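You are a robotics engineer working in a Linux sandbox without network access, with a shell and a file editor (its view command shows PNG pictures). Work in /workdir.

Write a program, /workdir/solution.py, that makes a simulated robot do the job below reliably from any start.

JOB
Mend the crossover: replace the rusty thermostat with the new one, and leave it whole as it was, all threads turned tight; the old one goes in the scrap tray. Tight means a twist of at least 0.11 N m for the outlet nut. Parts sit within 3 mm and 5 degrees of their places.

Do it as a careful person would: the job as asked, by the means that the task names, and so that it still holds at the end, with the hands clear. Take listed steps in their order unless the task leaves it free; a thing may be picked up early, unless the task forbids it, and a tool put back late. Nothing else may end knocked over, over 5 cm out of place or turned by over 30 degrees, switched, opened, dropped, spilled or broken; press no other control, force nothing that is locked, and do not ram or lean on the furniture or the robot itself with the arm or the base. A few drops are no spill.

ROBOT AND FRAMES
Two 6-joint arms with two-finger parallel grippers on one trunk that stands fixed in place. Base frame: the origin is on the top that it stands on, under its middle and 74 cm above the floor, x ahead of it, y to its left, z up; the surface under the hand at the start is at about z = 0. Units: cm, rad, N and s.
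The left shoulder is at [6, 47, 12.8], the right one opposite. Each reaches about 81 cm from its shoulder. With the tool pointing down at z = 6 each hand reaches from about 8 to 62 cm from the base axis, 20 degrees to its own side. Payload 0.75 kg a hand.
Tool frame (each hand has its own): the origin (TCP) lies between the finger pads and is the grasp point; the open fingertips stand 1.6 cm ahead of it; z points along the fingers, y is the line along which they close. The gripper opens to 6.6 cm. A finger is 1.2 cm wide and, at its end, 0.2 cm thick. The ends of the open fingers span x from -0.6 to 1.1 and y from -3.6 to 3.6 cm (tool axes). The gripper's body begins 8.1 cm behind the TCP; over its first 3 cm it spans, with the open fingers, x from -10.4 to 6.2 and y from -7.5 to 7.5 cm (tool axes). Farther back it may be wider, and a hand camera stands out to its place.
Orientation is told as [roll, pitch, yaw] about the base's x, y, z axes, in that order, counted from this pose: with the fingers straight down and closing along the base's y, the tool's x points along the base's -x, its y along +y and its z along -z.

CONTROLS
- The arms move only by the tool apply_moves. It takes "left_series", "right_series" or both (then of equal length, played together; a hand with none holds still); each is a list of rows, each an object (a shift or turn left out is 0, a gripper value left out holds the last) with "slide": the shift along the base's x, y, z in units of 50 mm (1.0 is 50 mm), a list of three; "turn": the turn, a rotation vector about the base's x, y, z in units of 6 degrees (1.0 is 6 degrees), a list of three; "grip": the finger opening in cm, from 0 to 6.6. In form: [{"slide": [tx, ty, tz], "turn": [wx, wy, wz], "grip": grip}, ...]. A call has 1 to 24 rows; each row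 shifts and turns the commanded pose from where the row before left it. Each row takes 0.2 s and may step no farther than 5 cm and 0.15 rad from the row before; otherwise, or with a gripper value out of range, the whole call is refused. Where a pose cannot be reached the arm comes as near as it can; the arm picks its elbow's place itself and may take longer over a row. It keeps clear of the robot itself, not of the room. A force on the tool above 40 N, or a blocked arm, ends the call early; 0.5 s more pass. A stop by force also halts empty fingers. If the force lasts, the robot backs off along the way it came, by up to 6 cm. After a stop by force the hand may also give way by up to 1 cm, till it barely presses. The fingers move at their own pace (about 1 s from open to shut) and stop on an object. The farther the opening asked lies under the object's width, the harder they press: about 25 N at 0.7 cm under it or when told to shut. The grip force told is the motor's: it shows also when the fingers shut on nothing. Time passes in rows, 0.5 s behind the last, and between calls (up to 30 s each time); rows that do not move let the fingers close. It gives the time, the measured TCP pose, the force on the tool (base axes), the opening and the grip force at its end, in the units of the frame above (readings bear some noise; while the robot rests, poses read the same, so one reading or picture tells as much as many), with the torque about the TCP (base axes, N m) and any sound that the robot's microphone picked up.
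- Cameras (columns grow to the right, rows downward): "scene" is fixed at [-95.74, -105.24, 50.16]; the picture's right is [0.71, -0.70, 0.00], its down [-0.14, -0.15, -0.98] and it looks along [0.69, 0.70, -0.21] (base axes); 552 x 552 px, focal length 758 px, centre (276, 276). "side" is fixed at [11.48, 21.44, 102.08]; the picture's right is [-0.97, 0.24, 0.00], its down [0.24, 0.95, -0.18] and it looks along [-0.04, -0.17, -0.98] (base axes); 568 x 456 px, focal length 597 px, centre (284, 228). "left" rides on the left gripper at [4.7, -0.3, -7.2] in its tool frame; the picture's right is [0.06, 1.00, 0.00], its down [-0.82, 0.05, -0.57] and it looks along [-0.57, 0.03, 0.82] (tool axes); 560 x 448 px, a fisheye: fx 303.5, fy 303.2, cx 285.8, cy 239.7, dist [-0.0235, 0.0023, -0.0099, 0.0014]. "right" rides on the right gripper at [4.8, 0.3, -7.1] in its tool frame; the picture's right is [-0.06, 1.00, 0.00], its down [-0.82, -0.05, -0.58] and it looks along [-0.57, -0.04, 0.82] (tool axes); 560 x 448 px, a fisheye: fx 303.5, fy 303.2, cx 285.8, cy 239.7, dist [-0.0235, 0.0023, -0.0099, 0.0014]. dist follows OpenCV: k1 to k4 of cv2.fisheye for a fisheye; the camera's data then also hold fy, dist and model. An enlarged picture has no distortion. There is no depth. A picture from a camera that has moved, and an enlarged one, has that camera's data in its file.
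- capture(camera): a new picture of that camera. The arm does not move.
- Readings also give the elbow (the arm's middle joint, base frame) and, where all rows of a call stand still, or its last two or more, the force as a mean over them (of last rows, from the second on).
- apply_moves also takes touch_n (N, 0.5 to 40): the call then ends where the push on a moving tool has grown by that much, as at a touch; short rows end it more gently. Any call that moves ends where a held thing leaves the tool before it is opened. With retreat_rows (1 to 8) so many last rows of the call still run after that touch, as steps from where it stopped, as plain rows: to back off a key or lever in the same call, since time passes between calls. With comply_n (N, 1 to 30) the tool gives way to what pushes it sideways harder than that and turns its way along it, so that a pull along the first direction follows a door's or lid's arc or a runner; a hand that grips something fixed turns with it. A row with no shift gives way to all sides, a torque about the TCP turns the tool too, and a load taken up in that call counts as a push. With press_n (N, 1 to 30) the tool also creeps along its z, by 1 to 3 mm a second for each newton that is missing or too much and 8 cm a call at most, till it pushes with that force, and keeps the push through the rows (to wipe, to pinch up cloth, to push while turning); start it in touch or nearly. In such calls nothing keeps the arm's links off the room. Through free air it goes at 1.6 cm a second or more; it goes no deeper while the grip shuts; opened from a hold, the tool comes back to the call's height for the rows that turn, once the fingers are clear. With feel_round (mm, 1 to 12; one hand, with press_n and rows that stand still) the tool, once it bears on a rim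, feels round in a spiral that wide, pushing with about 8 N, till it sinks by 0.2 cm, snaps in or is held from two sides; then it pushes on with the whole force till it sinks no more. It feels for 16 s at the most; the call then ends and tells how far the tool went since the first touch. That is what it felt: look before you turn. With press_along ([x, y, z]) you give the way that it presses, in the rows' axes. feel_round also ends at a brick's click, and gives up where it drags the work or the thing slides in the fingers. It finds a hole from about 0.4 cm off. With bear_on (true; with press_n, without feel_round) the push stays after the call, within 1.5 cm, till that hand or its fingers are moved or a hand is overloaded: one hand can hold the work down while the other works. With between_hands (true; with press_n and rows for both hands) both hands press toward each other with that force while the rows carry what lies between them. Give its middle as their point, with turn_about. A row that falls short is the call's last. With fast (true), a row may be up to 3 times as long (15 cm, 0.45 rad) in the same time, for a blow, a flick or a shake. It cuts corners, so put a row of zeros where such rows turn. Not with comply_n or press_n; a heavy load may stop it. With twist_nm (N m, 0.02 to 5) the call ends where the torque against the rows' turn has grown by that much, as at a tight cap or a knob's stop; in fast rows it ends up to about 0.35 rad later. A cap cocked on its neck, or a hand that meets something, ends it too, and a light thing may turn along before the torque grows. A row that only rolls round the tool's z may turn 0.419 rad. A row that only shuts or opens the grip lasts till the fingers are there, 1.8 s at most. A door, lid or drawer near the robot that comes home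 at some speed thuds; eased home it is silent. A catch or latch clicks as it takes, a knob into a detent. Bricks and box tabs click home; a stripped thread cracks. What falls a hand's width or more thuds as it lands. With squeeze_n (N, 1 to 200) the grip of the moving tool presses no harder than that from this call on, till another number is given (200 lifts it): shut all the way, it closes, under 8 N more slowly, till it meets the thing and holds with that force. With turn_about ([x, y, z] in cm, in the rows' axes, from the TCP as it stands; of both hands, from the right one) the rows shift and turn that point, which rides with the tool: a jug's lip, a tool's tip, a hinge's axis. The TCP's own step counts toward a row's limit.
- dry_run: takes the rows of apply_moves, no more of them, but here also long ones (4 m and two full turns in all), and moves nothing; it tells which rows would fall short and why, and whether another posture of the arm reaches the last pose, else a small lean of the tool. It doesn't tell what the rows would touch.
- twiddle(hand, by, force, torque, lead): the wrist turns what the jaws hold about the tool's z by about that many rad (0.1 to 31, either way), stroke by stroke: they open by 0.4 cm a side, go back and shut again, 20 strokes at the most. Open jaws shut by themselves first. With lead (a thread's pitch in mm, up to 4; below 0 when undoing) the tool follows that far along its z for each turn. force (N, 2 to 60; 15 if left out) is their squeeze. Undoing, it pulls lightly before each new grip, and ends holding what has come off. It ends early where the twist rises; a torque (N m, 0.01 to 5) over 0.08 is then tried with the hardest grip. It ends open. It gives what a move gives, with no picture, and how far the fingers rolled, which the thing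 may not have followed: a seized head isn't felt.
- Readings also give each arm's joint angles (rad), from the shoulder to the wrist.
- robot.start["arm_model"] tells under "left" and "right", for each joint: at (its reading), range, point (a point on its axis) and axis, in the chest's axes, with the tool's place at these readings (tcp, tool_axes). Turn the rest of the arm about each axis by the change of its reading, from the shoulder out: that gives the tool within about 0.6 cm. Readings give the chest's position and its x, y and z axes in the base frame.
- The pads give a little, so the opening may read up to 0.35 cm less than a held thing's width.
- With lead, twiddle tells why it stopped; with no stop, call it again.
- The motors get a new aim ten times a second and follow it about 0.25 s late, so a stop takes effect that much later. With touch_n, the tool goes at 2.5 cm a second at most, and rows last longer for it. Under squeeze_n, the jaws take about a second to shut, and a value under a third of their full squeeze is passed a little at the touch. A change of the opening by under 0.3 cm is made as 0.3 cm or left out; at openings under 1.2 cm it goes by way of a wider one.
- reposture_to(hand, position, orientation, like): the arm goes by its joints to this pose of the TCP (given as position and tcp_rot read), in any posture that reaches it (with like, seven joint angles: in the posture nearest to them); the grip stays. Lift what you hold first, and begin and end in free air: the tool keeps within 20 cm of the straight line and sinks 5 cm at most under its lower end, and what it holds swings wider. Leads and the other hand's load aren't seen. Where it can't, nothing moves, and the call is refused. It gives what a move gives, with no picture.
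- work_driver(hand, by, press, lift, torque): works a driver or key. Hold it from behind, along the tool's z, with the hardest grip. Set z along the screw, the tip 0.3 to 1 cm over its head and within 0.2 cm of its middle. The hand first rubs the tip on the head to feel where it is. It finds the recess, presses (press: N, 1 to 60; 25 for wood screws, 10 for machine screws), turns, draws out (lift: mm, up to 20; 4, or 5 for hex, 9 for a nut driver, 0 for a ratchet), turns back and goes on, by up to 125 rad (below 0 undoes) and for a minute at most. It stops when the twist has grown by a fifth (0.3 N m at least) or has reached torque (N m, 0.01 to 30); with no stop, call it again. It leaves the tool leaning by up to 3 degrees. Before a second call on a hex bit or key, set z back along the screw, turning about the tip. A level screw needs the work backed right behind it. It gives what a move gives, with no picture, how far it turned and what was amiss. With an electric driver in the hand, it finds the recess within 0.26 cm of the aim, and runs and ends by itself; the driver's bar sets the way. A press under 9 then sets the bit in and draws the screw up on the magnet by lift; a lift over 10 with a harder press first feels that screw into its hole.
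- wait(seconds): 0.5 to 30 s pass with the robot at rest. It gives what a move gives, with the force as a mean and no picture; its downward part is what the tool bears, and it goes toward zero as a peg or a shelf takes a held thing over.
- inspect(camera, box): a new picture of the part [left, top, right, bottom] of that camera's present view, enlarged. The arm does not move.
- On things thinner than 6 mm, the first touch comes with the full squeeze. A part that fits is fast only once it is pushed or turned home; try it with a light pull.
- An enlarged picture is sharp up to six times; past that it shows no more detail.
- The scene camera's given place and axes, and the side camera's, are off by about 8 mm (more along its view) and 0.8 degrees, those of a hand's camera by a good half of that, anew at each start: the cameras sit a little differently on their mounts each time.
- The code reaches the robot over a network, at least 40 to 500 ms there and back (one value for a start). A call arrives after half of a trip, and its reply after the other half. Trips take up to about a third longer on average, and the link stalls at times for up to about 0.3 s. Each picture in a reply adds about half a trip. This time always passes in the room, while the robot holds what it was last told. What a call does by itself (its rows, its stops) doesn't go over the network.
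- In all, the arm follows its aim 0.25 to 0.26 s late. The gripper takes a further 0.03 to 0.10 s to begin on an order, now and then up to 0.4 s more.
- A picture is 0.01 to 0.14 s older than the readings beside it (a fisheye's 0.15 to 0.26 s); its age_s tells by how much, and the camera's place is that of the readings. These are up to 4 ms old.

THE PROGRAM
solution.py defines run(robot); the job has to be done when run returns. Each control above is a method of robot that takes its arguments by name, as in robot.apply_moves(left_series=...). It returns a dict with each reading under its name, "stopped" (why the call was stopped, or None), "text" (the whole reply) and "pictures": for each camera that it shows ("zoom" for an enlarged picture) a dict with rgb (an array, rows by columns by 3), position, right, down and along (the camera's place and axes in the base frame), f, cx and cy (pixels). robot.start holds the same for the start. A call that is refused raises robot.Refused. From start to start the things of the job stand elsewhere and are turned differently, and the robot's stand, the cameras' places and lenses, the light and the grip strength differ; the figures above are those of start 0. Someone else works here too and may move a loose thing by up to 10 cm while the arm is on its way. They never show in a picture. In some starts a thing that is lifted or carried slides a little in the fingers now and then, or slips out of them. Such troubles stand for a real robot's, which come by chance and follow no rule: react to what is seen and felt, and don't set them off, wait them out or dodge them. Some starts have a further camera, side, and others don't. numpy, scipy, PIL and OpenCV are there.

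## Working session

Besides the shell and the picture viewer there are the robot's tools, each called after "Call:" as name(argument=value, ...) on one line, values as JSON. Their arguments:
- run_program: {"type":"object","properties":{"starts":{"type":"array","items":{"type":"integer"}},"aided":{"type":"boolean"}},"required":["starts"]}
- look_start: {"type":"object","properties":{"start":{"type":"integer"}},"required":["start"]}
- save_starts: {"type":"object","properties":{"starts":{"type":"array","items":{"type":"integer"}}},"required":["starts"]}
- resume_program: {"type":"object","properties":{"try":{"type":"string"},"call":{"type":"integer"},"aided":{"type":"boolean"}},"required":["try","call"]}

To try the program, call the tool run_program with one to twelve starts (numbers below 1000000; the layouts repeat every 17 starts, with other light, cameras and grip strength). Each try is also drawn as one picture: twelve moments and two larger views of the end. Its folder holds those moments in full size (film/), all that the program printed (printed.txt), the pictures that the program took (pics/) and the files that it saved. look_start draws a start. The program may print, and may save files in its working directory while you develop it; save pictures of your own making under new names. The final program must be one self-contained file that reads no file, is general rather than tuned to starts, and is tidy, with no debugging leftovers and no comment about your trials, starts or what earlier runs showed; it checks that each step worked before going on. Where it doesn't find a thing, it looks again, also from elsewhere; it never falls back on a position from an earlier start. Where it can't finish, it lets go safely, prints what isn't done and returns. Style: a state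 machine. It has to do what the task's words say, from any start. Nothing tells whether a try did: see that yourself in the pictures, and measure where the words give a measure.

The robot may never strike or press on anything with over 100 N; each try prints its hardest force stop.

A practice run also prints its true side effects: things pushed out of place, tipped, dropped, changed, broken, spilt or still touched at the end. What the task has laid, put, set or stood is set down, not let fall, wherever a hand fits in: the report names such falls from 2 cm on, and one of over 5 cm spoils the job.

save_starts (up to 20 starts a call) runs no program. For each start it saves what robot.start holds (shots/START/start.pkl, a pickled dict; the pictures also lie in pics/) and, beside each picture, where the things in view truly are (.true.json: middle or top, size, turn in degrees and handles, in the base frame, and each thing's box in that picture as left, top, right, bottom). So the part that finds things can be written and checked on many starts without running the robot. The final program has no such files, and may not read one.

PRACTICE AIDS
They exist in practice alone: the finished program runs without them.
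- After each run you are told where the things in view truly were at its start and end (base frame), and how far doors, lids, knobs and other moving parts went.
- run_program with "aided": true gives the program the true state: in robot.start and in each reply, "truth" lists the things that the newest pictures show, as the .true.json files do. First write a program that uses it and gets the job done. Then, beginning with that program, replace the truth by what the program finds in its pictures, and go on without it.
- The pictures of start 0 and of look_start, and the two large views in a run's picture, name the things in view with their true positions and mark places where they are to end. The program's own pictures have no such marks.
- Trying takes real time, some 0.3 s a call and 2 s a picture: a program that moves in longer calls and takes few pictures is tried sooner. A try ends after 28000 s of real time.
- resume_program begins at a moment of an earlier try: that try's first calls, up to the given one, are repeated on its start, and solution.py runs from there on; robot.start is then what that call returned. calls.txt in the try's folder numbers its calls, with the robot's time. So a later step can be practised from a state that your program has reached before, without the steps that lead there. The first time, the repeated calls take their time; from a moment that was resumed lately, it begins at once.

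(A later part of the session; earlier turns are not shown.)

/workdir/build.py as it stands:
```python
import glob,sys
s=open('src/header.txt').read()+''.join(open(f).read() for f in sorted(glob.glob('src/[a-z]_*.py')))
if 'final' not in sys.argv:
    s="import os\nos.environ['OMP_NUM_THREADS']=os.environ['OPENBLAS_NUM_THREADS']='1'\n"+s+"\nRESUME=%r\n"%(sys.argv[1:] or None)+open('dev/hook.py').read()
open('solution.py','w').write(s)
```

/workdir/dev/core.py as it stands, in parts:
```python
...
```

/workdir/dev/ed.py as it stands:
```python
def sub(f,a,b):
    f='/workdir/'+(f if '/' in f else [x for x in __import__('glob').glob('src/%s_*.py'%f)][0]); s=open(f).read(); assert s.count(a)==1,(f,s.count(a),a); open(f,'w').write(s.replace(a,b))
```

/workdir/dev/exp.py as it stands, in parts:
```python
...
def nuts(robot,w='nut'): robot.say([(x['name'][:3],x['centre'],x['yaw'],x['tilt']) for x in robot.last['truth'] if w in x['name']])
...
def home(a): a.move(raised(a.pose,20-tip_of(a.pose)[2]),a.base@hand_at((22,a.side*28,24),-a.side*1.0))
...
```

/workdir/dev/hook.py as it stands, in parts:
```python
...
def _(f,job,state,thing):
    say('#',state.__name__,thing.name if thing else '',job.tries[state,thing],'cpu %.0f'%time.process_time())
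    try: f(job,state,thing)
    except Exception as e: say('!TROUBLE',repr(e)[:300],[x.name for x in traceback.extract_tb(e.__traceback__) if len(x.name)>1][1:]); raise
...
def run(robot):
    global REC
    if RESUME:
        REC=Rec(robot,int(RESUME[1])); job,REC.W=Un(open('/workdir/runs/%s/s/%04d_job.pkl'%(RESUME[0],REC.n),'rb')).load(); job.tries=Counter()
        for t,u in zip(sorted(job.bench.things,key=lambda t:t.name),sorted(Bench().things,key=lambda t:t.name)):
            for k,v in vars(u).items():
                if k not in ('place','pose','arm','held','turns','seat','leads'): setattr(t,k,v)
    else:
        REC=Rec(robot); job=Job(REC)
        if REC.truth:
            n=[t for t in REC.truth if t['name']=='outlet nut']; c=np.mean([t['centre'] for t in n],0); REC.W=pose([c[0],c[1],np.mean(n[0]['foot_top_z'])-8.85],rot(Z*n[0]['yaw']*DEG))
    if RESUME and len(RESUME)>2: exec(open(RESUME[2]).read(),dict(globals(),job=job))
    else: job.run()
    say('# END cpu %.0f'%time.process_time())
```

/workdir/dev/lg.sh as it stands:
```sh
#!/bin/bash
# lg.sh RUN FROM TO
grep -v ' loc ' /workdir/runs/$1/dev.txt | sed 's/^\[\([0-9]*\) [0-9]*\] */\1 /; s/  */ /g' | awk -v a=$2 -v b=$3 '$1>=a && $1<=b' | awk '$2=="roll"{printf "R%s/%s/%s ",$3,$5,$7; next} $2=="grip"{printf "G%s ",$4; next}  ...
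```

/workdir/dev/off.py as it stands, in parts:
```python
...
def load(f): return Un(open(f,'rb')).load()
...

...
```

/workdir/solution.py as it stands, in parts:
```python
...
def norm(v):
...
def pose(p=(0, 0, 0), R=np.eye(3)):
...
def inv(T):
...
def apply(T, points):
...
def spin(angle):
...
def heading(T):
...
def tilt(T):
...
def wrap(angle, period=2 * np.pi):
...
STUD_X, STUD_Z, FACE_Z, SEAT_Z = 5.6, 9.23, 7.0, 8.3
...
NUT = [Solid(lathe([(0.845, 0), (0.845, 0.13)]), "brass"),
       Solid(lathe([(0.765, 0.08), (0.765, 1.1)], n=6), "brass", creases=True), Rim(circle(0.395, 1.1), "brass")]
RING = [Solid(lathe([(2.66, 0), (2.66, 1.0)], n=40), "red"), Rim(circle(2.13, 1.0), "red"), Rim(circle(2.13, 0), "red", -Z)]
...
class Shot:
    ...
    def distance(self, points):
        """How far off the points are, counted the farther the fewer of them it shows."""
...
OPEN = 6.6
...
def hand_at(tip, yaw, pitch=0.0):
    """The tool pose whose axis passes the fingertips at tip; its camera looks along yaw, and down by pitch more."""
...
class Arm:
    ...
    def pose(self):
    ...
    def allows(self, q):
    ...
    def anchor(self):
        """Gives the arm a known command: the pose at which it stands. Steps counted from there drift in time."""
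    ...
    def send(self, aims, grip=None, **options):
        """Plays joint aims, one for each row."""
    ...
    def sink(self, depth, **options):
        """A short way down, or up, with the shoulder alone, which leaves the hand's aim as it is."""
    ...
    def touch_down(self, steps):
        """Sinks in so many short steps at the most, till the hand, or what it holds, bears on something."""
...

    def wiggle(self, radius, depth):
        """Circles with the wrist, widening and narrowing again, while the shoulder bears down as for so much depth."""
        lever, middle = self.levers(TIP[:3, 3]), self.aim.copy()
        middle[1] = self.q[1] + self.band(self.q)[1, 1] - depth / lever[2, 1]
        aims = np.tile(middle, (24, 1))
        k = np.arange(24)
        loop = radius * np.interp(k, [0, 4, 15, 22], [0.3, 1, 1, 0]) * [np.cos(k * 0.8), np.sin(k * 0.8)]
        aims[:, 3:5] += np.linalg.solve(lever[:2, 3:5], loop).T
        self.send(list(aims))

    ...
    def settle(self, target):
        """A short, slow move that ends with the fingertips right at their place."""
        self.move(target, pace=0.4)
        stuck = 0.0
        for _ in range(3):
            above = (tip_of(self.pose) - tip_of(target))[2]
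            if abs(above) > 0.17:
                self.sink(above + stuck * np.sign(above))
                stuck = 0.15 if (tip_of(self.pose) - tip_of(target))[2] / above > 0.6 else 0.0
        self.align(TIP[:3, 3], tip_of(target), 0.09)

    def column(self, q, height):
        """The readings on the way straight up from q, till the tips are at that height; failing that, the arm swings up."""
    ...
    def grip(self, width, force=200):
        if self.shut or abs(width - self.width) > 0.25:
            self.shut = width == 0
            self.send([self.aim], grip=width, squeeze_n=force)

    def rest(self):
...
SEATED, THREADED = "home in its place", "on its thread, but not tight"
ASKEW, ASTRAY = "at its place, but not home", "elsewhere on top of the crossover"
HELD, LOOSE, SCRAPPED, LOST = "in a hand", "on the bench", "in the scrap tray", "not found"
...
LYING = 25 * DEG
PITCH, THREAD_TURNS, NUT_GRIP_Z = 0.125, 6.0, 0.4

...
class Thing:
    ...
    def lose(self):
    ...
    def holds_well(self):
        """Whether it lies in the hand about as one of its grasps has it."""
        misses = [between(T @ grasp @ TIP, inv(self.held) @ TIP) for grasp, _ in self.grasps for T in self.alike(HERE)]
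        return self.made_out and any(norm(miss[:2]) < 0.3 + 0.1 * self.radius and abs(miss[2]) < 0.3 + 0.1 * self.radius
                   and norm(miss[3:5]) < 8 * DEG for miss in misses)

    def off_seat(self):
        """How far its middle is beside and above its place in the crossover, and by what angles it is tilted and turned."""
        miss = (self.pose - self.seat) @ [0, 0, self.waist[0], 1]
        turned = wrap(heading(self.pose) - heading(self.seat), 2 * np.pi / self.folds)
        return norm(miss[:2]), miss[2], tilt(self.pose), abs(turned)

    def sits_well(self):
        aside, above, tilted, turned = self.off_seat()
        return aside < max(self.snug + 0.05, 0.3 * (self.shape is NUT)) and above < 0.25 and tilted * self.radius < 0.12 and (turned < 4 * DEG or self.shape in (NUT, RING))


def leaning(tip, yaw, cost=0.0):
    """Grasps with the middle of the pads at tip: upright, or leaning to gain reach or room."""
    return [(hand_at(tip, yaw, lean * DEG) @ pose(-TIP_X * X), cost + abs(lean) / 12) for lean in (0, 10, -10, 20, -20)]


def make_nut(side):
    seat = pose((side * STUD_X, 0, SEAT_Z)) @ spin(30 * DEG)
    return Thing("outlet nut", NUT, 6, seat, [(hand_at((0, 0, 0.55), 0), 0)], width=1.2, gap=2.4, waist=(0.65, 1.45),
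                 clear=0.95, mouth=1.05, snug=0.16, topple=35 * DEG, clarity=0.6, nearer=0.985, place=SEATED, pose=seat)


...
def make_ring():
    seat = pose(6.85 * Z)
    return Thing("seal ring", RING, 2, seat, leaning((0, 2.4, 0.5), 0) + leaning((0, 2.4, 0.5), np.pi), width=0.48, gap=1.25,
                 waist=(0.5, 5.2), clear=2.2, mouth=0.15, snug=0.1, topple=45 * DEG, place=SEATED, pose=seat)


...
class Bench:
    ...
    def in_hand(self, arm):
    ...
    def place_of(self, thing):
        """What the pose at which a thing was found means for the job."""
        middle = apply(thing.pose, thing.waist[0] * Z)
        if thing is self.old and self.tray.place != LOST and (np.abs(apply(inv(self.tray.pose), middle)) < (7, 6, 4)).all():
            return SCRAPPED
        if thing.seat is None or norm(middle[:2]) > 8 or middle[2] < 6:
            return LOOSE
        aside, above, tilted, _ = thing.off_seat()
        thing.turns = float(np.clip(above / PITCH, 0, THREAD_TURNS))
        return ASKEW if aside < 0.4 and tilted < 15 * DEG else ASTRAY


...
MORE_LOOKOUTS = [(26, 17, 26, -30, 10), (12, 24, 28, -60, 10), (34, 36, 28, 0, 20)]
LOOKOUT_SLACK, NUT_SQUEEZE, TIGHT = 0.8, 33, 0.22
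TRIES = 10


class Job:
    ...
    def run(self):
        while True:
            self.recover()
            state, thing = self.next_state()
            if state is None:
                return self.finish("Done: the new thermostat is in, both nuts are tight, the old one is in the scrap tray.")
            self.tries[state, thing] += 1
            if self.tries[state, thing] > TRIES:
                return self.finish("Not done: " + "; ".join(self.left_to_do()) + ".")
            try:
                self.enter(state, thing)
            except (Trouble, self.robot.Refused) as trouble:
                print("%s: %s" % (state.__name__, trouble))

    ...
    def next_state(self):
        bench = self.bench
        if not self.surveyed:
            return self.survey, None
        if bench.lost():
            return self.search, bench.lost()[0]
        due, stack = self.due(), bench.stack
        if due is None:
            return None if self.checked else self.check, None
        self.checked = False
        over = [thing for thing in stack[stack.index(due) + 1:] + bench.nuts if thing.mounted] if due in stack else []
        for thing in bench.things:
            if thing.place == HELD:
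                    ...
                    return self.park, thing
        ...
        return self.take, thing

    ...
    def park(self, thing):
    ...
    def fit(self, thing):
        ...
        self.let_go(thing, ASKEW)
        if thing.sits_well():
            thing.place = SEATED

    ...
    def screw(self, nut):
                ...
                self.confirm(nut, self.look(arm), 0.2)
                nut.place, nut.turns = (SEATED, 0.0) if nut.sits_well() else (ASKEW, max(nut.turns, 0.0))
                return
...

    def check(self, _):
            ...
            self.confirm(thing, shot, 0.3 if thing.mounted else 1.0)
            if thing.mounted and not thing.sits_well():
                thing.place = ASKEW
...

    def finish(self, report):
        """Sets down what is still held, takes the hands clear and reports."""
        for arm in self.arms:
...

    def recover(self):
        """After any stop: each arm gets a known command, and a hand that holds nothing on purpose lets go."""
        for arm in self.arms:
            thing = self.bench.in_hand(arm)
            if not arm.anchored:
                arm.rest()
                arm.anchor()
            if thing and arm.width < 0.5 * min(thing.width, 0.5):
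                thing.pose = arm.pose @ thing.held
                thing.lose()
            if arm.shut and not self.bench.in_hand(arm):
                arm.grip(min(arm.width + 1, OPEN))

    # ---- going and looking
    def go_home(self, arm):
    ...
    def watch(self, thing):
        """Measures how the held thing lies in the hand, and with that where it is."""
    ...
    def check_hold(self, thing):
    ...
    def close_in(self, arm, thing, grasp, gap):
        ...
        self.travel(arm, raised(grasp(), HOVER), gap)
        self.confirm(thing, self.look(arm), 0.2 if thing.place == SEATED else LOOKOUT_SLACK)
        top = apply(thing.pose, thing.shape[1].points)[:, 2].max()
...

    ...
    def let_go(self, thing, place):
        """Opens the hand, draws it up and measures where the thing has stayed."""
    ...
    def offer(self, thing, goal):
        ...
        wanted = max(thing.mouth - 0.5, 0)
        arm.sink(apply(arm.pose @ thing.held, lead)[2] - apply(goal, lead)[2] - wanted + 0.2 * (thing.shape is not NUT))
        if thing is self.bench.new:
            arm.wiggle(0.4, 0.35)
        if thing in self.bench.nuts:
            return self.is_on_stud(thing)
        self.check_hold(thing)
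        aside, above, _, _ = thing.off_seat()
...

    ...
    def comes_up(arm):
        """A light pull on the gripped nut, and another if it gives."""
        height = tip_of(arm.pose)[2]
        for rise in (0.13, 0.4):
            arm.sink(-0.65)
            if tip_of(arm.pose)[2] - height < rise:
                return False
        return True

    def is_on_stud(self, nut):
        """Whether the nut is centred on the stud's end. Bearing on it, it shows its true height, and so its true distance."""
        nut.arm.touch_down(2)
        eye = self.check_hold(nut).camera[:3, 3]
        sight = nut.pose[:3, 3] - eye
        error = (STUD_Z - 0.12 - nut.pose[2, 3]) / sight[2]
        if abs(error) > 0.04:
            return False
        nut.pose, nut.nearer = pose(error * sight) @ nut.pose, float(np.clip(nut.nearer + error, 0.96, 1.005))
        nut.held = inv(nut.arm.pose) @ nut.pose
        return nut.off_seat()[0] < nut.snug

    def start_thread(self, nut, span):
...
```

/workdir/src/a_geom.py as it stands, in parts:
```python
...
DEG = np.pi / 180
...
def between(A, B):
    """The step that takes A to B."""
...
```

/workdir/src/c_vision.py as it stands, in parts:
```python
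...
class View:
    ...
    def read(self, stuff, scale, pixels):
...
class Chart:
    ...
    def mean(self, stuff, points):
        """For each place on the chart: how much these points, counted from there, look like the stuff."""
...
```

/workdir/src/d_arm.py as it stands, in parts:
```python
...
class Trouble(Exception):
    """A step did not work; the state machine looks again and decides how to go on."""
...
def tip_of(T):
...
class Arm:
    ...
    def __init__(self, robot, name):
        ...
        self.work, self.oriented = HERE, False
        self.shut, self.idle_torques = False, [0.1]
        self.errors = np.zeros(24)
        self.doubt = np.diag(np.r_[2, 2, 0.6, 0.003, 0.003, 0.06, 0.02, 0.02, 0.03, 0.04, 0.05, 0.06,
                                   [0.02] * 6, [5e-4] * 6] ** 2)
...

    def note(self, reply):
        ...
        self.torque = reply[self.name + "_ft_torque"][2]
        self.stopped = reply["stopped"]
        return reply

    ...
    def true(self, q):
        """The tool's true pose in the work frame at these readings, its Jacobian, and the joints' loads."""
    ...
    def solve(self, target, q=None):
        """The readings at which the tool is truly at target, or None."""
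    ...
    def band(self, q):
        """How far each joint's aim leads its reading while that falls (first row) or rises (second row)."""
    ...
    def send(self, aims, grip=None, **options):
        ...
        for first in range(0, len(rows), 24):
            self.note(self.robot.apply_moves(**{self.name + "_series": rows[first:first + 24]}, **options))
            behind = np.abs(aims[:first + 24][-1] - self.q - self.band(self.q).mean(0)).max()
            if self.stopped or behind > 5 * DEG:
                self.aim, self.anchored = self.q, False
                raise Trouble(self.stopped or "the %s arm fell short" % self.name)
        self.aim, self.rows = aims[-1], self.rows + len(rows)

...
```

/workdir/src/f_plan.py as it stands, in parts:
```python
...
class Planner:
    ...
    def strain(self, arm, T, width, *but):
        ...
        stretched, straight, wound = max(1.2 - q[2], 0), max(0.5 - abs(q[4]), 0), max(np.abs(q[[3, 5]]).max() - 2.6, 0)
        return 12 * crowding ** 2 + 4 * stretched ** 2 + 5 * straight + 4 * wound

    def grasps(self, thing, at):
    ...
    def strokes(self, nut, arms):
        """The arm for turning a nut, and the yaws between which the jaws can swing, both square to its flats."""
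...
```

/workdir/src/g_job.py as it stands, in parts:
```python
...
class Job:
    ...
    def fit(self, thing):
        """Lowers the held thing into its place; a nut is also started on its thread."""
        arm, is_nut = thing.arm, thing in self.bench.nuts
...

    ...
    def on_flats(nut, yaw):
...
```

```bash
cd /workdir && cat > dev/t22.py <<'E'
exec(open('/workdir/dev/off.py').read())
for f in sorted(glob.glob('/workdir/runs/032_start150/s/*_job.pkl')):
    n=int(f[-12:-8])
    if 530<n<700:
        job,W=load(f); b=job.bench; nut=b.nuts[1]
        print(n,[ (a.q.round(2),round(a.width,2),tip_of(a.pose).round(1)) for a in job.away], nut.turns)
        if nut.mounted:
            a,first,span=job.plan.strokes(nut,job.arms); print('    ',a.name,first/DEG,span/DEG,a.solve(job.on_flats(nut,first)).round(2))
E
python3 dev/t22.py; grep -h 'sink -0.65' runs/0[23]*/dev.txt | sed 's/^\[\([0-9]*\) [0-9]*\] *sink -0.65 \[/\1 /; s/\]//' | awk '{if($1!=p+1)printf "|"; printf "%.0f ",$4*100; p=$1}' | cut -c1-5000
```

```text
540 [(array([ 1.35,  0.57,  1.13,  0.05,  1.44, -1.63]), 1.21, array([-5.6, -0.3,  9.8]))] 6.666666666666667
544 [(array([ 1.35,  0.56,  1.11,  0.05,  1.47, -1.65]), 1.01, array([-5.6, -0.1, 11.1]))] 6.666666666666667
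554 [(array([1.2 , 0.47, 1.12, 0.21, 1.68, 1.18]), 6.61, array([-5.6, -2.1, 16.3]))] 4.3108705294714635
     left 86.68498115573404 239.99999999999997 [ 1.35  0.39  1.47 -0.03  1.29 -1.89]
569 [(array([ 1.36,  0.38,  1.48, -0.01,  1.33,  1.05]), 0.97, array([-4.8,  1. ,  9.3]))] 4.3108705294714635
     left 87.5366114789634 239.99999999999997 [ 1.35  0.39  1.47 -0.03  1.29 -1.87]
593 [(array([ 1.37,  0.38,  1.47, -0.01,  1.31,  1.62]), 1.01, array([-5.6,  1.2,  9.3]))] 4.9775371961381305
     left 31.58771364368097 239.99999999999997 [ 1.35  0.39  1.46 -0.02  1.3  -2.85]
599 [(array([ 1.35,  0.36,  1.35, -0.02,  1.43, -2.85]), 2.39, array([-5.7, -0.1, 13.8]))] 4.9775371961381305
     left 77.70402361364363 239.99999999999997 [ 1.35  0.39  1.46 -0.02  1.3  -2.04]
614 [(array([ 1.35,  0.38,  1.47, -0.02,  1.36,  0.63]), 0.85, array([-4.2,  0.3,  9.3]))] 4.9775371961381305
     left 77.25468376137775 239.99999999999997 [ 1.35  0.39  1.46 -0.02  1.3  -2.05]
628 [(array([ 1.35,  0.38,  1.47, -0.02,  1.35,  0.65]), 0.85, array([-4.2,  0.3,  9.3]))] 4.9775371961381305
     left 77.83539430143462 239.99999999999997 [ 1.35  0.39  1.46 -0.02  1.3  -2.04]
642 [(array([ 1.35,  0.38,  1.47, -0.03,  1.34, -0.15]), 1.01, array([-4.4,  0.1,  9.2]))] 4.9775371961381305
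     left 77.23118110796959 239.99999999999997 [ 1.35  0.39  1.46 -0.02  1.3  -2.05]
657 [(array([ 1.35,  0.38,  1.48, -0.03,  1.33, -0.18]), 1.01, array([-4.4,  0.1,  9.1]))] 4.9775371961381305
     left 70.6749831491109 239.99999999999997 [ 1.35  0.39  1.46 -0.02  1.3  -2.17]
671 [(array([ 1.34,  0.38,  1.47, -0.03,  1.34, -0.2 ]), 1.01, array([-4.4, -0. ,  9.3]))] 4.9775371961381305
     left 69.30271924183991 239.99999999999997 [ 1.35  0.39  1.46 -0.02  1.3  -2.19]
688 [(array([ 1.35,  0.36,  1.41, -0.02,  1.37,  1.94]), 1.21, array([-5.7, -0.1, 12.2]))] 5.6442038628047975
699 [(array([1.31, 0.42, 1.41, 0.06, 1.36, 1.25]), 1.21, array([-5.6,  0. ,  9.5]))] 5.6442038628047975
|-0 |37 42 |-0 |-0 |54 54 |0 |0 |0 |42 39 |-0 |61 43 |-1 |-0 |0 |11 |-0 |39 48 |2 |0 |53 65 |3 |0 |22 41 |0 |46 62 |0 |-0 |-0 |0 |40 47 |-0 |-3 |43 43 |-1 |43 29 |-0 |-1 |56 43 |0 |9 |47 43 |2 |-0 |-4 |5 |-6 |-0 |35 37 |0 |30 30 |0 |0 |53 48 |-0 |-0 |48 64 |47 47 |-0 |-1 |0 |-2 |58 47 |-0 |0 |44 28 |-0 |-6 |-0 |4 |48 57 |0 |0 |62 54 |6 |-6 |-0 |8 |46 33 |6 |9 |24 39 |6 |0 |-0 |-0 |69 47 |0 |0 |59 47 |1 |3 |-6 |3 |47 32 |-0 |-0 |52 43 |21 39 |61 43 |34 30 |29 30 |35 30 |43 43 |-0 |0 |6 |3 |45 54 |-0 |-0 |25 39 |43 30 |-1 |6 |0 |4 |28 33 |0 |48 85 |-0 |-0 |0 |48 48 |3 |-1 |54 57 |0 |-0 |-0 |-2 |37 47 |-0 |-6 |49 44 |0 |-0 |24 29 |-6 |0 |41 29 |-0 |0 |-6 |0 |56 54 |-0 |-3 |64 56 |0 |-0 |-7 |0 |60 37 |-2 |5 |38 62 |-0 |-6 |0 |0 |40 48 |8 |8 |64 67 |-5 |-0 |-6 |-0 |53 58 |-0 |0 |42 51 |-0 |3 |14 18 |4 |2 |60 56 |7 |25 41 |-0 
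```

```bash
cd /workdir && ls runs/032_start150/film; ls runs/032_start150/pics | awk -F_ '$1>=590 && $1<=640' | grep png | tr '\n' ' '; grep '^\[\(29\|32\|6[0-3][0-9]\) ' runs/032_start150/dev.txt | grep 'loc\|grip\|align' | cut -c1-150
```

```text
00_0s.png
01_55s.png
02_106s.png
03_170s.png
04_262s.png
05_363s.png
06_556s.png
07_721s.png
08_888s.png
09_1100s.png
10_1287s.png
11_1578s.png
605_left.png 609_left.png 615_left.png 617_left.png 630_left.png 633_left.png [29 82]       loc l 1 tip [-5.79  0.06 13.24] d [-0.14  0.05 -0.03] [ 0.1  0.1 -0. ]
[32 85]       loc l 1 tip [-5.66 -0.18 10.17] d [-0.    0.02  0.  ] [ 0.   0.  -0.1]
[602 1128]       loc l 1 tip [-5.56  0.   13.6 ] d [0.01 0.01 0.  ] [-0.  -0.  -0.1]
[604 1131]       loc l 1 tip [-5.7  -0.03 10.55] d [ 0.02 -0.01 -0.07] [ 0.  -0.1 -0. ]
[609 1141]       align 2 [-0.03 -0.01 -0.15]
[610 1142]      grip l 1.21 33.0 tip [-5.61 -0.01  9.17]
[619 1160]       loc l 1 tip [-5.62  0.06 13.83] d [ 0.05 -0.02 -0.01] [ 0.  -0.1  0.1]
[622 1163]       loc l 1 tip [-5.56 -0.   10.65] d [-0.03  0.02  0.04] [-0.   0.1 -0.1]
[623 1166]       align 0 [-0.01  0.06 -0.16]
[624 1167]      grip l 1.21 33.5 tip [-5.61  0.06  9.17]
[633 1185]       loc l 1 tip [-5.63  0.05 13.67] d [-0.01 -0.03 -0.03] [-0.  0. -0.]
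[636 1188]       loc l 1 tip [-5.65  0.01 10.73] d [ 0.01  0.04 -0.04] [ 0.  -0.1 -0.1]
[637 1191]       align 0 [-0.08  0.02 -0.12]
[638 1192]      grip l 1.21 32.9 tip [-5.58 -0.07  9.14]
```

```bash
cd /workdir && python3 mont.py 2 640 runs/032_start150/film/09_1100s.png runs/032_start150/film/10_1287s.png runs/032_start150/pics/630_left.png runs/032_start150/pics/633_left.png
```

```text
(no output)
```

View /workdir/v/m.png

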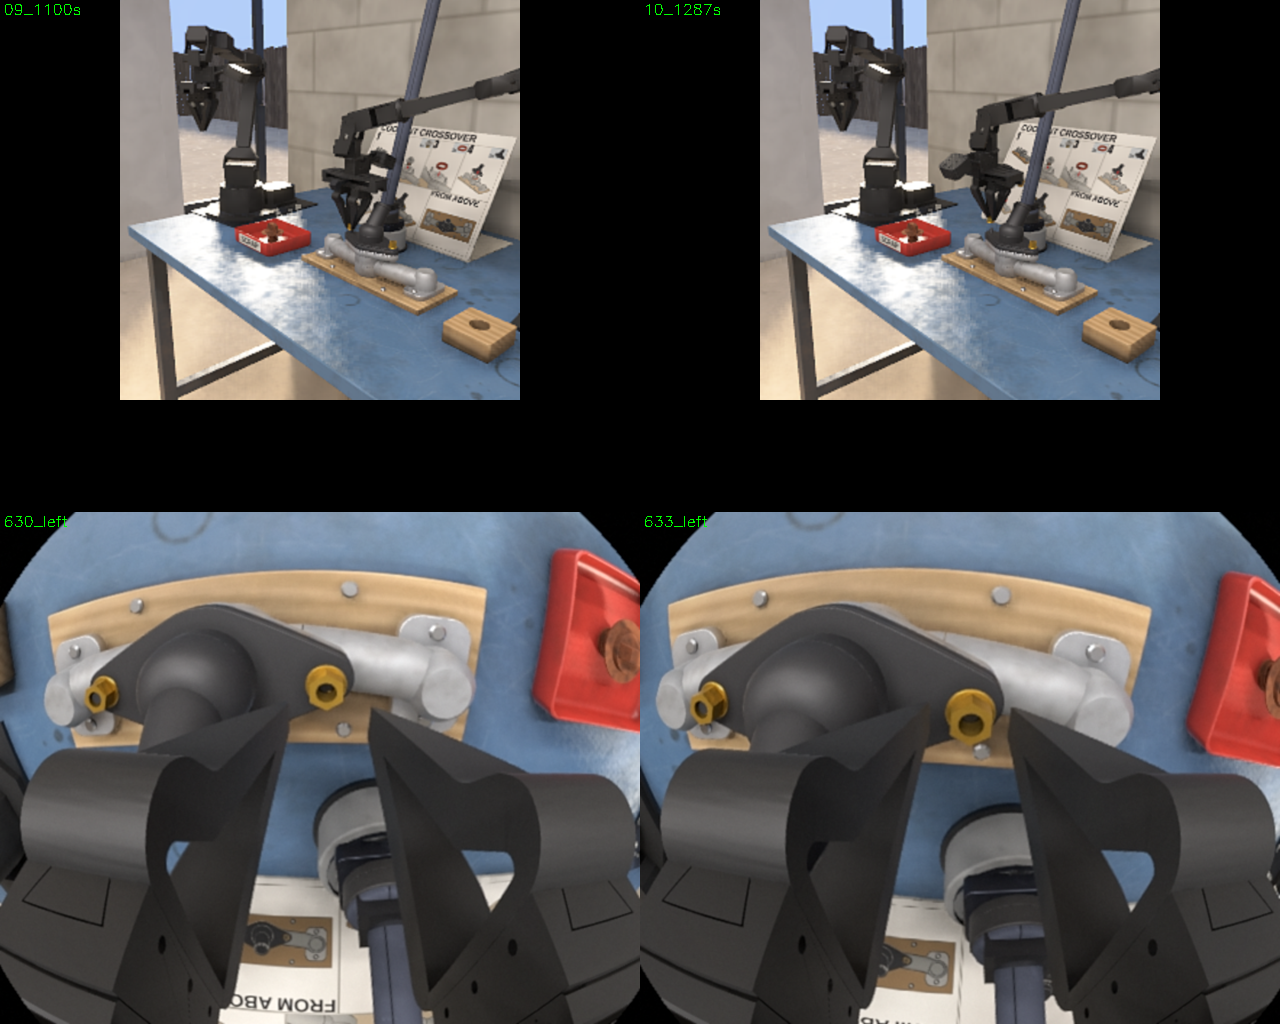

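```bash
cd /workdir && grep 'TROUBLE' runs/0[23]*/dev.txt | grep 'force\|left the tool' | sed 's/runs.//; s/.dev.txt//; s/!TROUBLE Trouble(.stopped in//; s/(the readings.*one.)//; s/; the commanded.*one.)//; s/the force on the tool passed its limit at//; s/the held thing//' | tr -d "'" | cut -c1-140; grep '^\[\(5[6-9][0-9]\|6[4-8][0-9]\) ' runs/032_start150/dev.txt | grep 'grip\|roll' | cut -c1-110
```

```text
025_start7:[332 692]  row 11 (left hand):  left the tool [scrap, travel, follow, send]
028_start102:[28 73]  row 24 (right hand):  40 N  [search, look_from, travel, follow, send]
028_start102:[68 178]  row 3 (right hand):  46 N  [search, look_from, travel, follow, send]
028_start102:[107 279]  row 5 (right hand):  49 N  [search, look_from, travel, follow, send]
028_start106:[572 1090]  row 6 (left hand):  40 N  [fit, offer, sink, shift, send]
029_start124:[609 993]  row 7 (left hand):  40 N  [fit, offer, sink, shift, send]
029_start124:[617 1002]  row 8 (left hand):  40 N  [fit, offer, sink, shift, send]
030_start129:[267 575]  row 9 (left hand):  left the tool [take, lift, move, follow, send]
030_start130:[236 522]  row 14 (left hand):  left the tool [park, travel, follow, send]
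032_start144:[351 711]  row 16 (right hand):  left the tool [fit, travel, follow, send]
032_start150:[334 660]  row 9 (left hand):  left the tool [take, lift, move, follow, send]
032_start150:[538 991]  row 7 (right hand):  40 N  [fit, offer, sink, shift, send]
032_start150:[541 995]  row 4 (right hand):  left the tool [fit, travel, move, follow, send]
032_start150:[566 1060]  row 8 (left hand):  left the tool [unscrew, turn, roll, send]
032_start150:[590 1103]  row 10 (left hand):  left the tool [unscrew, turn, roll, send]
032_start150:[611 1144]  row 8 (left hand):  left the tool [unscrew, turn, roll, send]
032_start150:[625 1170]  row 8 (left hand):  left the tool [unscrew, turn, roll, send]
032_start150:[639 1194]  row 7 (left hand):  58 N  [unscrew, turn, roll, send]
032_start150:[654 1220]  row 7 (left hand):  59 N  [unscrew, turn, roll, send]
032_start150:[668 1243]  row 7 (left hand):  59 N  [unscrew, turn, roll, send]
[565 1057]      grip l 1.21 33.1 tip [-5.65 -0.08  9.27]
[566 1060] !TROUBLE Trouble('stopped in row 8 (left hand): the held thing left the tool; the commanded pose is
[581 1086]      grip l 1.21 33.4 tip [-5.6  -0.05  9.39]
[582 1089]       roll 240 w 1.21 lag 0.37 tq -0.03 [-5.67  0.04  9.35]
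[589 1100]      grip l 1.31 33.3 tip [-5.55  0.02  9.16]
[590 1103] !TROUBLE Trouble('stopped in row 10 (left hand): the held thing left the tool; the commanded pose i
[653 1217]      grip l 1.21 32.5 tip [-5.59 -0.06  9.18]
[654 1220] !TROUBLE Trouble('stopped in row 7 (left hand): the force on the tool passed its limit at 59 N (the
[667 1241]      grip l 1.21 33.2 tip [-5.6   0.01  9.2 ]
[668 1243] !TROUBLE Trouble('stopped in row 7 (left hand): the force on the tool passed its limit at 59 N (the
[682 1266]      grip l 1.21 32.8 tip [-5.65 -0.06  9.42]
[683 1268]       roll 240 w 1.21 lag 0.64 tq 0.01 [-5.65  0.03  9.43]
```

```bash
cd /workdir && for r in 139 143 144 134; do echo == $r; grep -v ' loc \|align\|sink' runs/032_start$r/dev.txt | grep -B3 -A2 'TROUBLE' | sed 's/^\[\([0-9]*\) [0-9]*\] */\1 /; s/  */ /g' | cut -c1-150; done
```

```text
== 139
337 # take water outlet 2 cpu 52
344 ! UNSEEN water loose [ 11.55 -13.39 0.06] y-35 t[-0.5 -0. ] m0.14 l0.25 | T (10.2 -18.3 -0.0) y-29 t0
344 find water False [array([ 10., -13., 1.]), array([ 10., -13., 1.])] 7s | T (10.2 -18.3 -0.0) y-29 t0
344 !TROUBLE Trouble('the water outlet is not where it was') ['take', 'close_in', 'confirm']
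344 # search water outlet 1 cpu 60
351 find water True [ 9.85 -18.87 0.13] y-28 t[-0.1 0.1] 13s | T (10.1 -18.3 -0.0) y-29 t0
--
395 see outle held [ 5.57 0.18 10.57] y30 t[ 0.2 -1.2] m0.96 l1.01 H[ 0.15 -0.03 0.3 ] | T (5.6 0.2 10.7) y0 t1
398 see outle held [ 5.57 -0.02 10.08] y30 t[0. 0.1] m0.97 l1.03 H[ 0.17 -0.03 0.26] | T (5.6 -0.0 10.1) y0 t1
403 see outle held [5.6 0.05 9.07] y30 t[-0.2 -0.4] m0.93 l1.05 H[ 0.11 -0.02 0.12] | T (5.6 -0.0 9.0) y0 t0
403 !TROUBLE Trouble('the outlet nut has slid in the fingers') ['fit', 'offer', 'is_on_stud', 'check_hold']
403 # park outlet nut 2 cpu 80
405 see outle held [ 5.87 -9.86 4.07] y30 t[0.2 1.1] m0.97 l1.17 H[ 0.23 -0.04 0.47] | T (6.0 -10.0 3.7) y0 t0
== 143
385 # take outlet nut 1 cpu 61
389 ! UNSEEN outle loose [ 3.75 11.98 -0.37] y29 t[-0.2 0.1] m0.00 l0.07 | T (10.2 13.2 0.0) y-1 t0
389 find outle False [array([ 4., 12., -0.]), array([ 4., 12., -0.])] 0s | T (10.2 13.2 0.0) y-1 t0
389 !TROUBLE Trouble('the outlet nut is not where it was') ['take', 'close_in', 'confirm']
389 # search outlet nut 1 cpu 62
397 find outle True [10.3 13.14 -0.41] y25 t[0.4 0.1] 4s | T (10.2 13.2 0.0) y-1 t0
--
531 see outle held [-5.68 -0.01 9.92] y91 t[0.2 0.2] m0.87 l0.84 H[0.08 0.01 0.25] | T (-5.8 -0.1 10.1) y61 t1
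537 see outle held [-5.51 0.05 8.93] y91 t[0.2 0.9] m0.90 l0.85 H[0.1 0. 0.21] | T (-5.6 -0.0 9.1) y61 t0
540 see outle held [-5.56 -0.1 9.55] y91 t[-0.2 0.1] m0.89 l0.85 H[ 0.2 -0. 0.01] | T (-5.8 -0.1 9.4) y61 t0
540 !TROUBLE Trouble('the outlet nut has slid in the fingers') ['fit', 'check_hold']
540 # park outlet nut 2 cpu 74
542 see outle held [-11.97 -10.23 4.48] y91 t[-0.9 0.4] m0.99 l1.05 H[ 0.2 -0.01 -0.01] | T (-12.1 -10.1 4.2) y61 t1
== 144
350 see water held [ 8.76 -14.08 2.51] y-29 t[-0.1 0.4] m0.72 l0.93 H[0.4 0. 1.76] | T (9.0 -13.7 2.5) y-30 t0
350 # fit water outlet 1 cpu 56
351 !STOP apply_moves stopped in row 16 (right hand): the held thing left the tool; the commanded pose is now the measured one
351 !TROUBLE Trouble('stopped in row 16 (right hand): the held thing left the tool; the commanded pose is now the measured one') ['fit', 'travel', 'fo
354 # search water outlet 1 cpu 57
365 find water True [ 8.32 -8.5 1.31] y25 t[-1. -3.2] 30s | T (8.2 -8.6 -0.0) y22 t0
365 # take water outlet 3 cpu 88
372 ! UNSEEN water loose [ 8.65 -8.98 0.72] y23 t[-1.4 -3.4] m0.43 l0.62 | T (8.2 -8.6 -0.0) y22 t0
372 find water True [ 8.5 -9.12 0.08] y22 t[-0.2 0.5] 10s | T (8.2 -8.6 -0.0) y22 t0
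372 !TROUBLE Trouble('the water outlet is not where it was') ['take', 'close_in', 'confirm']
372 # take water outlet 4 cpu 99
375 see water loose [ 8.46 -9.05 0.04] y22 t[-0.3 0.7] m0.67 l0.72 | T (8.2 -8.6 -0.0) y22 t0
--
420 # take outlet nut 1 cpu 106
425 ! UNSEEN outle loose [14.11 13.21 -0.36] y-88 t[-0.5 1. ] m0.00 l0.08 | T (21.5 9.6 -0.0) y-120 t0
425 find outle False [array([14., 13., -0.]), array([14., 13., -0.])] 0s | T (21.5 9.6 -0.0) y-120 t0
425 !TROUBLE Trouble('the outlet nut is not where it was') ['take', 'close_in', 'confirm']
425 # search outlet nut 1 cpu 107
436 find outle True [21.48 9.82 -0.17] y84 t[-0.4 2.6] 3s | T (21.5 9.6 -0.0) y-120 t0
== 134
```

```bash
cd /workdir && python3 - <<'E'
exec(open('dev/ed.py').read())
sub('e','PITCH, THREAD_TURNS, NUT_GRIP_Z = 0.125, 6.0, 0.4','PITCH, THREAD_TURNS, NUT_GRIP_Z = 0.125, 6.0, 0.53')
sub('e','[(hand_at((0, 0, 0.55), 0), 0)]','[(hand_at(NUT_GRIP_Z * Z, 0), 0)]')
sub('e','np.clip(above / PITCH, 0, THREAD_TURNS)','np.clip(1.3 * above / PITCH + 0.5, 0, THREAD_TURNS)')
sub('e','''        return self.made_out and any(norm(miss[:2]) < 0.3 + 0.1 * self.radius and abs(miss[2]) < 0.3 + 0.1 * self.radius
                   and norm(miss[3:5]) < 8 * DEG for miss in misses)''',
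'''        slack = 0.3 + 0.1 * self.radius
        return self.made_out and any(norm(miss[:2]) < slack and abs(miss[2]) < slack + 0.2 and norm(miss[3:5]) < 8 * DEG
                                     for miss in misses)''')
sub('e','''        turned = wrap(heading(self.pose) - heading(self.seat), 2 * np.pi / self.folds)
        return norm(miss[:2]), miss[2], tilt(self.pose), abs(turned)

    def sits_well(self):
        aside, above, tilted, turned = self.off_seat()
        return aside < max(self.snug + 0.05, 0.3 * (self.shape is NUT)) and above < 0.25 and tilted * self.radius < 0.12 and (turned < 4 * DEG or self.shape in (NUT, RING))
''','''        turned = wrap(heading(self.pose) - heading(self.seat), 2 * np.pi / self.folds)
        return norm(miss[:2]), miss[2], tilt(self.pose), 0 if self.shape in (NUT, RING) else abs(turned)

    def is_in_place(self):
        """Whether it sits within the 3 mm and 5 degrees that the job allows."""
        aside, above, tilted, turned = self.off_seat()
        return np.hypot(aside, max(above, 0)) < 0.3 and max(tilted, turned) < 5 * DEG

    def is_snug(self):
        """Whether it sits as closely as it does when it is right home."""
        aside, above, tilted, turned = self.off_seat()
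        return aside < self.snug + 0.05 and above < 0.25 and tilted * self.radius < 0.12 and turned < 4 * DEG
''')
sub('e','''    return Thing("seal ring", RING, 2, seat, leaning((0, 2.4, 0.5), 0) + leaning((0, 2.4, 0.5), np.pi), width=0.48, gap=1.25,
                 waist=(0.5, 5.2), clear=2.2,''','''    by_its_wall = [(spin(turn * DEG) @ grasp, cost + 3 * (turn > 0)) for turn in (0, 45, 90, 135) for yaw in (0, np.pi)
                   for grasp, cost in leaning((0, 2.4, 0.5), yaw)]
    return Thing("seal ring", RING, 2, seat, by_its_wall, width=0.48, gap=1.25, waist=(0.5, 5.2),
                 clear=2.2,''')
sub('e','def leaning(tip, yaw, cost=0.0):','def leaning(tip, yaw):')
sub('e','cost + abs(lean) / 12)','abs(lean) / 12)')
sub('d','''            self.shut = width == 0
            self.send([self.aim], grip=width, squeeze_n=force)
''','''            self.shut |= width == 0
            self.send([self.aim], grip=width, squeeze_n=force)
            self.shut = width == 0
''')
sub('g','''        while True:
            self.recover()
            state, thing = self.next_state()''','''        while True:
            state, thing = self.next_state()''')
sub('g','''            except (Trouble, self.robot.Refused) as trouble:
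                print("%s: %s" % (state.__name__, trouble))''','''            except Exception as trouble:
                print("%s: %s" % (state.__name__, trouble))''')
sub('g','''        bench = self.bench
        if not self.surveyed:
''','''        bench = self.bench
        for arm in self.arms:
            if not arm.anchored or arm.shut and (arm.width < EMPTY or not bench.in_hand(arm)):
                return self.recover, arm
        if not self.surveyed:
''')
sub('g','''    def recover(self):
        """After any stop: each arm gets a known command, and a hand that holds nothing on purpose lets go."""
        for arm in self.arms:
            thing = self.bench.in_hand(arm)
            if not arm.anchored:
                arm.rest()
                arm.anchor()
            if thing and arm.width < 0.5 * min(thing.width, 0.5):
                thing.pose = arm.pose @ thing.held
                thing.lose()
            if arm.shut and not self.bench.in_hand(arm):
                arm.grip(min(arm.width + 1, OPEN))
''','''    def recover(self, arm):
        """After any stop the arm gets a known command, and jaws that hold nothing on purpose open."""
        if not arm.anchored:
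            arm.rest()
            arm.anchor()
        thing = self.bench.in_hand(arm)
        if thing and arm.width < EMPTY:
            thing.pose = arm.pose @ thing.held
            thing.lose()
        if arm.shut and not self.bench.in_hand(arm):
            arm.grip(min(arm.width + 1, OPEN))
        self.tries[self.recover, arm] = 0
''')
sub('g','''            for _ in range(3):
                try:
                    self.recover()
                    if self.bench.in_hand(arm):
                        self.park(self.bench.in_hand(arm))
                    self.go_home(arm)
                    break
                except (Trouble, self.robot.Refused) as trouble:''','''            for attempt in range(4):
                try:
                    self.recover(arm)
                    thing = self.bench.in_hand(arm)
                    if thing and attempt < 2:
                        self.park(thing)
                    elif thing:
                        arm.touch_down(40)
                        self.let_go(thing, LOOSE)
                    self.go_home(arm)
                    break
                except Exception as trouble:''')
sub('g','''"""Sets down what is still held, takes the hands clear and reports."""''','''"""Sets down what is still held, on bare bench or else right where it is, takes the hands clear and reports."""''')
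sub('g','''LOOKOUT_SLACK, NUT_SQUEEZE, TIGHT = 0.8, 33, 0.22
TRIES = 10
''','''NUT_SQUEEZE = 33    # N
TIGHT = 0.22        # N m over the wrist's own friction: twice what the job asks
EMPTY = 0.24        # cm: jaws that shut closer than this hold nothing
TRIES = 10          # for each state and thing
''')
sub('g','else LOOKOUT_SLACK)','else 0.8)')
sub('g','''        if thing.sits_well():
            thing.place = SEATED''','''        if thing.is_snug() or thing.is_in_place() and self.tries[self.fit, thing] > 2:
            thing.place = SEATED''')
sub('g','''                nut.place, nut.turns = (SEATED, 0.0) if nut.sits_well() else (ASKEW, max(nut.turns, 0.0))''',
'''                home = nut.is_snug() or nut.is_in_place()
                nut.place, nut.turns = (SEATED, 0.0) if home else (ASKEW, max(nut.turns, 0.0))''')
sub('g','if thing.mounted and not thing.sits_well():','if thing.mounted and not thing.is_in_place():')
sub('g','''        arm.sink(apply(arm.pose @ thing.held, lead)[2] - apply(goal, lead)[2] - wanted + 0.2 * (thing.shape is not NUT))
        if thing is self.bench.new:
            arm.wiggle(0.4, 0.35)
        if thing in self.bench.nuts:
            return self.is_on_stud(thing)
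''','''        depth = apply(arm.pose @ thing.held, lead)[2] - apply(goal, lead)[2] - wanted
        if thing in self.bench.nuts:
            arm.bear_down(depth)
            return self.is_on_stud(thing)
        arm.sink(depth + 0.2)
        if thing is self.bench.new:
            arm.wiggle(0.4, 0.35)
''')
sub('g','''        """A light pull on the gripped nut, and another if it gives."""
        height = tip_of(arm.pose)[2]
        for rise in (0.13, 0.4):
            arm.sink(-0.65)
            if tip_of(arm.pose)[2] - height < rise:
                return False
        return True
''','''        """Light pulls on the gripped nut for as long as it gives. One that doesn't come right up is let back down."""
        height = tip_of(arm.pose)[2]
        for least in (0.08, 0.2, 0.35, 0.55):
            arm.sink(-0.8)
            rise = tip_of(arm.pose)[2] - height
            if not least < rise < 0.55:
                break
        if 0.12 < rise < 0.55:
            arm.sink(rise)
        return rise >= 0.55
''')
sub('g','''        """Whether the nut is centred on the stud's end. Bearing on it, it shows its true height, and so its true distance."""
        nut.arm.touch_down(2)
        eye = self.check_hold(nut).camera[:3, 3]
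        sight = nut.pose[:3, 3] - eye
        error = (STUD_Z - 0.12 - nut.pose[2, 3]) / sight[2]
        if abs(error) > 0.04:
            return False
        nut.pose, nut.nearer = pose(error * sight) @ nut.pose, float(np.clip(nut.nearer + error, 0.96, 1.005))
        nut.held = inv(nut.arm.pose) @ nut.pose
        return nut.off_seat()[0] < nut.snug
''','''        """Whether the nut is centred on the stud's end, or caught on it.

        Bearing on that end, it shows its true height, and so its true distance from the camera.
        """
        eye = self.watch(nut).camera[:3, 3]
        sight = nut.pose[:3, 3] - eye
        error = (STUD_Z - 0.12 - nut.pose[2, 3]) / sight[2]
        if nut.made_out and abs(error) < 0.04:
            nut.pose, nut.nearer = pose(error * sight) @ nut.pose, float(np.clip(nut.nearer + error, 0.96, 1.005))
            nut.held = inv(nut.arm.pose) @ nut.pose
            if nut.off_seat()[0] < nut.snug:
                return True
        return nut.off_seat()[0] < 0.35 and not self.comes_up(nut.arm)
''')
sub('d','''    def wiggle(self''','''    def bear_down(self, depth):
        """Sinks onto something that lies about so deep. A jolt at the touch may stop it; it then stays there."""
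        try:
            self.sink(depth)
            self.touch_down(2)
        except Trouble:
            self.rest()
            self.anchor()

    def wiggle(self''')
E
sed -i "s/thing.name if thing else ''/getattr(thing,'name','')/" dev/hook.py
python3 build.py 032_start145 316 && python3 -m pyflakes solution.py | head
```

```text
python3.13: No module named pyflakes
```

Call:
resume_program(try="032_start145", call=316, aided=true)

```text
start 145: the program ran to its end; ended at 780 s after 95 calls; force stops 0; side effects: none; picture: runs/034_start145/film.png
truly, at the start (base frame, cm): new thermostat middle [-1.0, -33.4, 2.0], turned 21.0 degrees; water outlet middle [11.1, -0.4, 11.0], turned -82.0 degrees; outlet nut middle [9.8, 5.1, 8.5], turned -82.0 degrees; outlet nut middle [11.3, -6.0, 8.5], turned -82.0 degrees; scrap top [3.1, 27.8, 0.0], turned -82.0 degrees; thermostat leaflet middle [42.6, 5.3, 12.9], turned -87.0 degrees; thermostat holder middle [9.7, -27.8, 1.2], turned -82.0 degrees; scrap tray middle [3.1, 27.8, 1.3], turned -82.0 degrees
truly, at the end (base frame, cm): new thermostat middle [-1.0, -33.4, 2.0], turned 21.0 degrees; outlet seal middle [-6.0, -11.7, 0.1], turned -170.0 degrees; water outlet middle [23.8, 10.1, 4.0], turned -82.0 degrees; outlet nut middle [-2.0, 12.9, 0.2], turned 159.0 degrees; outlet nut middle [24.4, -6.6, 0.2], turned 67.0 degrees; rusty thermostat middle [3.1, 27.8, 2.4], turned -81.0 degrees; scrap top [3.1, 27.8, 0.0], turned -82.0 degrees; thermostat holder middle [9.7, -27.8, 1.2], turned -82.0 degrees; scrap tray middle [3.1, 27.8, 1.3], turned -82.0 degrees; thermostat leaflet middle [42.6, 5.3, 12.9], turned -87.0 degrees
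take: the right arm fell short
take: the right arm fell short
take: the right arm fell short
take: the right arm fell short
take: the right arm fell short
take: the right arm fell short
take: the right arm fell short
take: the right arm fell short
take: the right arm fell short
take: the right arm fell short
Not done: the new thermostat is still on the bench; the seal ring is still on the bench; the water outlet is still on the bench; the outlet nut is still on the bench; the outlet nut is still on the bench.
```

```bash
cd /workdir && dev/lg.sh 034_start145 316 335 420; cat build.py
```

```text
316 # search new thermostat 1 cpu 1
326 find new t True [ 31.18 -16.03 0.1 ] y105 t[-1.7 -0.2] 10s | T (31.0 -16.0 0.0) y103 t0
326 # take new thermostat 1 cpu 12
331 see new t loose [ 31.27 -15.9 0.05] y104 t[-1. -0.7] m0.87 l0.92 | T (31.0 -16.0 0.0) y103 t0
333 see new t loose [ 31.22 -15.93 0.01] y104 t[-0.5 -0.6] m0.86 l0.95 | T (31.0 -16.0 0.0) y103 t0
334 !TEXT right hand out of reach, approached as far as the arm can: row 3 (row 3: the arm would meet the robot's body; short by 0.6 cm and 0.0 rad)
335 !TROUBLE Trouble('the right arm fell short') ['take', 'settle', 'sink', 'shift', 'send']
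335 # recover right 1 cpu 13
import glob,sys
s=open('src/header.txt').read()+''.join(open(f).read() for f in sorted(glob.glob('src/[a-z]_*.py')))
if 'final' not in sys.argv:
    s="import os\nos.environ['OMP_NUM_THREADS']=os.environ['OPENBLAS_NUM_THREADS']='1'\n"+s+"\nRESUME=%r\n"%(sys.argv[1:] or None)+open('dev/hook.py').read()
open('solution.py','w').write(s)
```

```bash
cd /workdir && grep -h '!TEXT' runs/0[23]*/dev.txt | sed 's/^[^!]*!TEXT//; s/[0-9.]\+/N/g' | cut -c1-170 | sort | uniq -c | sort -rn | head -20
```

```text
    574  left joints allow a turn about the tool's z of: [N, -N]
    319  right joints allow a turn about the tool's z of: [N, -N]
    310  stops so far: N, the hardest at N N
     11  right hand out of reach, approached as far as the arm can: row N (row N: the arm would meet the robot's body; short by N cm and N rad)
      1  heard: thud
```

```bash
cd /workdir && python3 - <<'E'
exec(open('dev/ed.py').read())
sub('d','''            self.note(self.robot.apply_moves(**{self.name + "_series": rows[first:first + 24]}, **options))
            behind = np.abs(aims[:first + 24][-1] - self.q - self.band(self.q).mean(0)).max()
            if self.stopped or behind > 5 * DEG:
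                self.aim, self.anchored = self.q, False
                raise Trouble(self.stopped or "the %s arm fell short" % self.name)
''','''            reply = self.note(self.robot.apply_moves(**{self.name + "_series": rows[first:first + 24]}, **options))
            behind = np.abs(aims[:first + 24][-1] - self.q - self.band(self.q).mean(0)).max()
            if reply["stopped"] or "out of reach" in reply["text"] or behind > 5 * DEG:
                self.aim, self.anchored = self.q, False
                self.mishaps.append(self.true(aims[-1])[0])
                raise Trouble(reply["stopped"] or "the %s arm fell short" % self.name)
''')
sub('d','''        self.stopped = reply["stopped"]
''','')
sub('d','''        self.shut, self.idle_torques = False, [0.1]
''','''        self.shut, self.idle_torques = False, [0.1]
        self.mishaps = []    # the poses that it set out for and did not get to
''')
sub('f','''        return 12 * crowding ** 2 + 4 * stretched ** 2 + 5 * straight + 4 * wound
''','''        failed = sum(norm(miss[:2]) < 2.5 and norm(miss[3:]) < 7 * DEG for miss in (between(T, was) for was in arm.mishaps))
        return 12 * crowding ** 2 + 4 * stretched ** 2 + 5 * straight + 4 * wound + 4 * failed
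''')
E
python3 - <<'E'
s=open('/workdir/dev/hook.py').read()
s=s.replace("job.tries=Counter()\n","job.tries=Counter()\n        for a in job.arms: a.__dict__.setdefault('mishaps',[])\n")
open('/workdir/dev/hook.py','w').write(s)
E
python3 build.py 032_start145 316
```

```text
(no output)
```

Call:
resume_program(try="032_start145", call=316, aided=true)

```text
start 145: the program ran to its end; ended at 785 s after 83 calls; force stops 0; side effects: none; picture: runs/035_start145/film.png
truly, at the start (base frame, cm): new thermostat middle [-1.0, -33.4, 2.0], turned 21.0 degrees; water outlet middle [11.1, -0.4, 11.0], turned -82.0 degrees; outlet nut middle [9.8, 5.1, 8.5], turned -82.0 degrees; outlet nut middle [11.3, -6.0, 8.5], turned -82.0 degrees; scrap top [3.1, 27.8, 0.0], turned -82.0 degrees; thermostat leaflet middle [42.6, 5.3, 12.9], turned -87.0 degrees; thermostat holder middle [9.7, -27.8, 1.2], turned -82.0 degrees; scrap tray middle [3.1, 27.8, 1.3], turned -82.0 degrees
truly, at the end (base frame, cm): new thermostat middle [-1.0, -33.4, 2.0], turned 21.0 degrees; outlet seal middle [-6.0, -11.7, 0.1], turned -170.0 degrees; water outlet middle [23.8, 10.1, 4.0], turned -82.0 degrees; outlet nut middle [-2.0, 12.9, 0.2], turned 159.0 degrees; outlet nut middle [24.4, -6.6, 0.2], turned 67.0 degrees; rusty thermostat middle [3.1, 27.8, 2.4], turned -81.0 degrees; scrap top [3.1, 27.8, 0.0], turned -82.0 degrees; thermostat holder middle [9.7, -27.8, 1.2], turned -82.0 degrees; scrap tray middle [3.1, 27.8, 1.3], turned -82.0 degrees; thermostat leaflet middle [42.6, 5.3, 12.9], turned -87.0 degrees
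take: the right arm fell short
take: the right arm fell short
take: the right arm fell short
take: the right arm fell short
take: the right arm fell short
take: the right arm fell short
take: the right arm fell short
take: the right arm fell short
take: the right arm fell short
take: the right arm fell short
Not done: the new thermostat is still on the bench; the seal ring is still on the bench; the water outlet is still on the bench; the outlet nut is still on the bench; the outlet nut is still on the bench.
```

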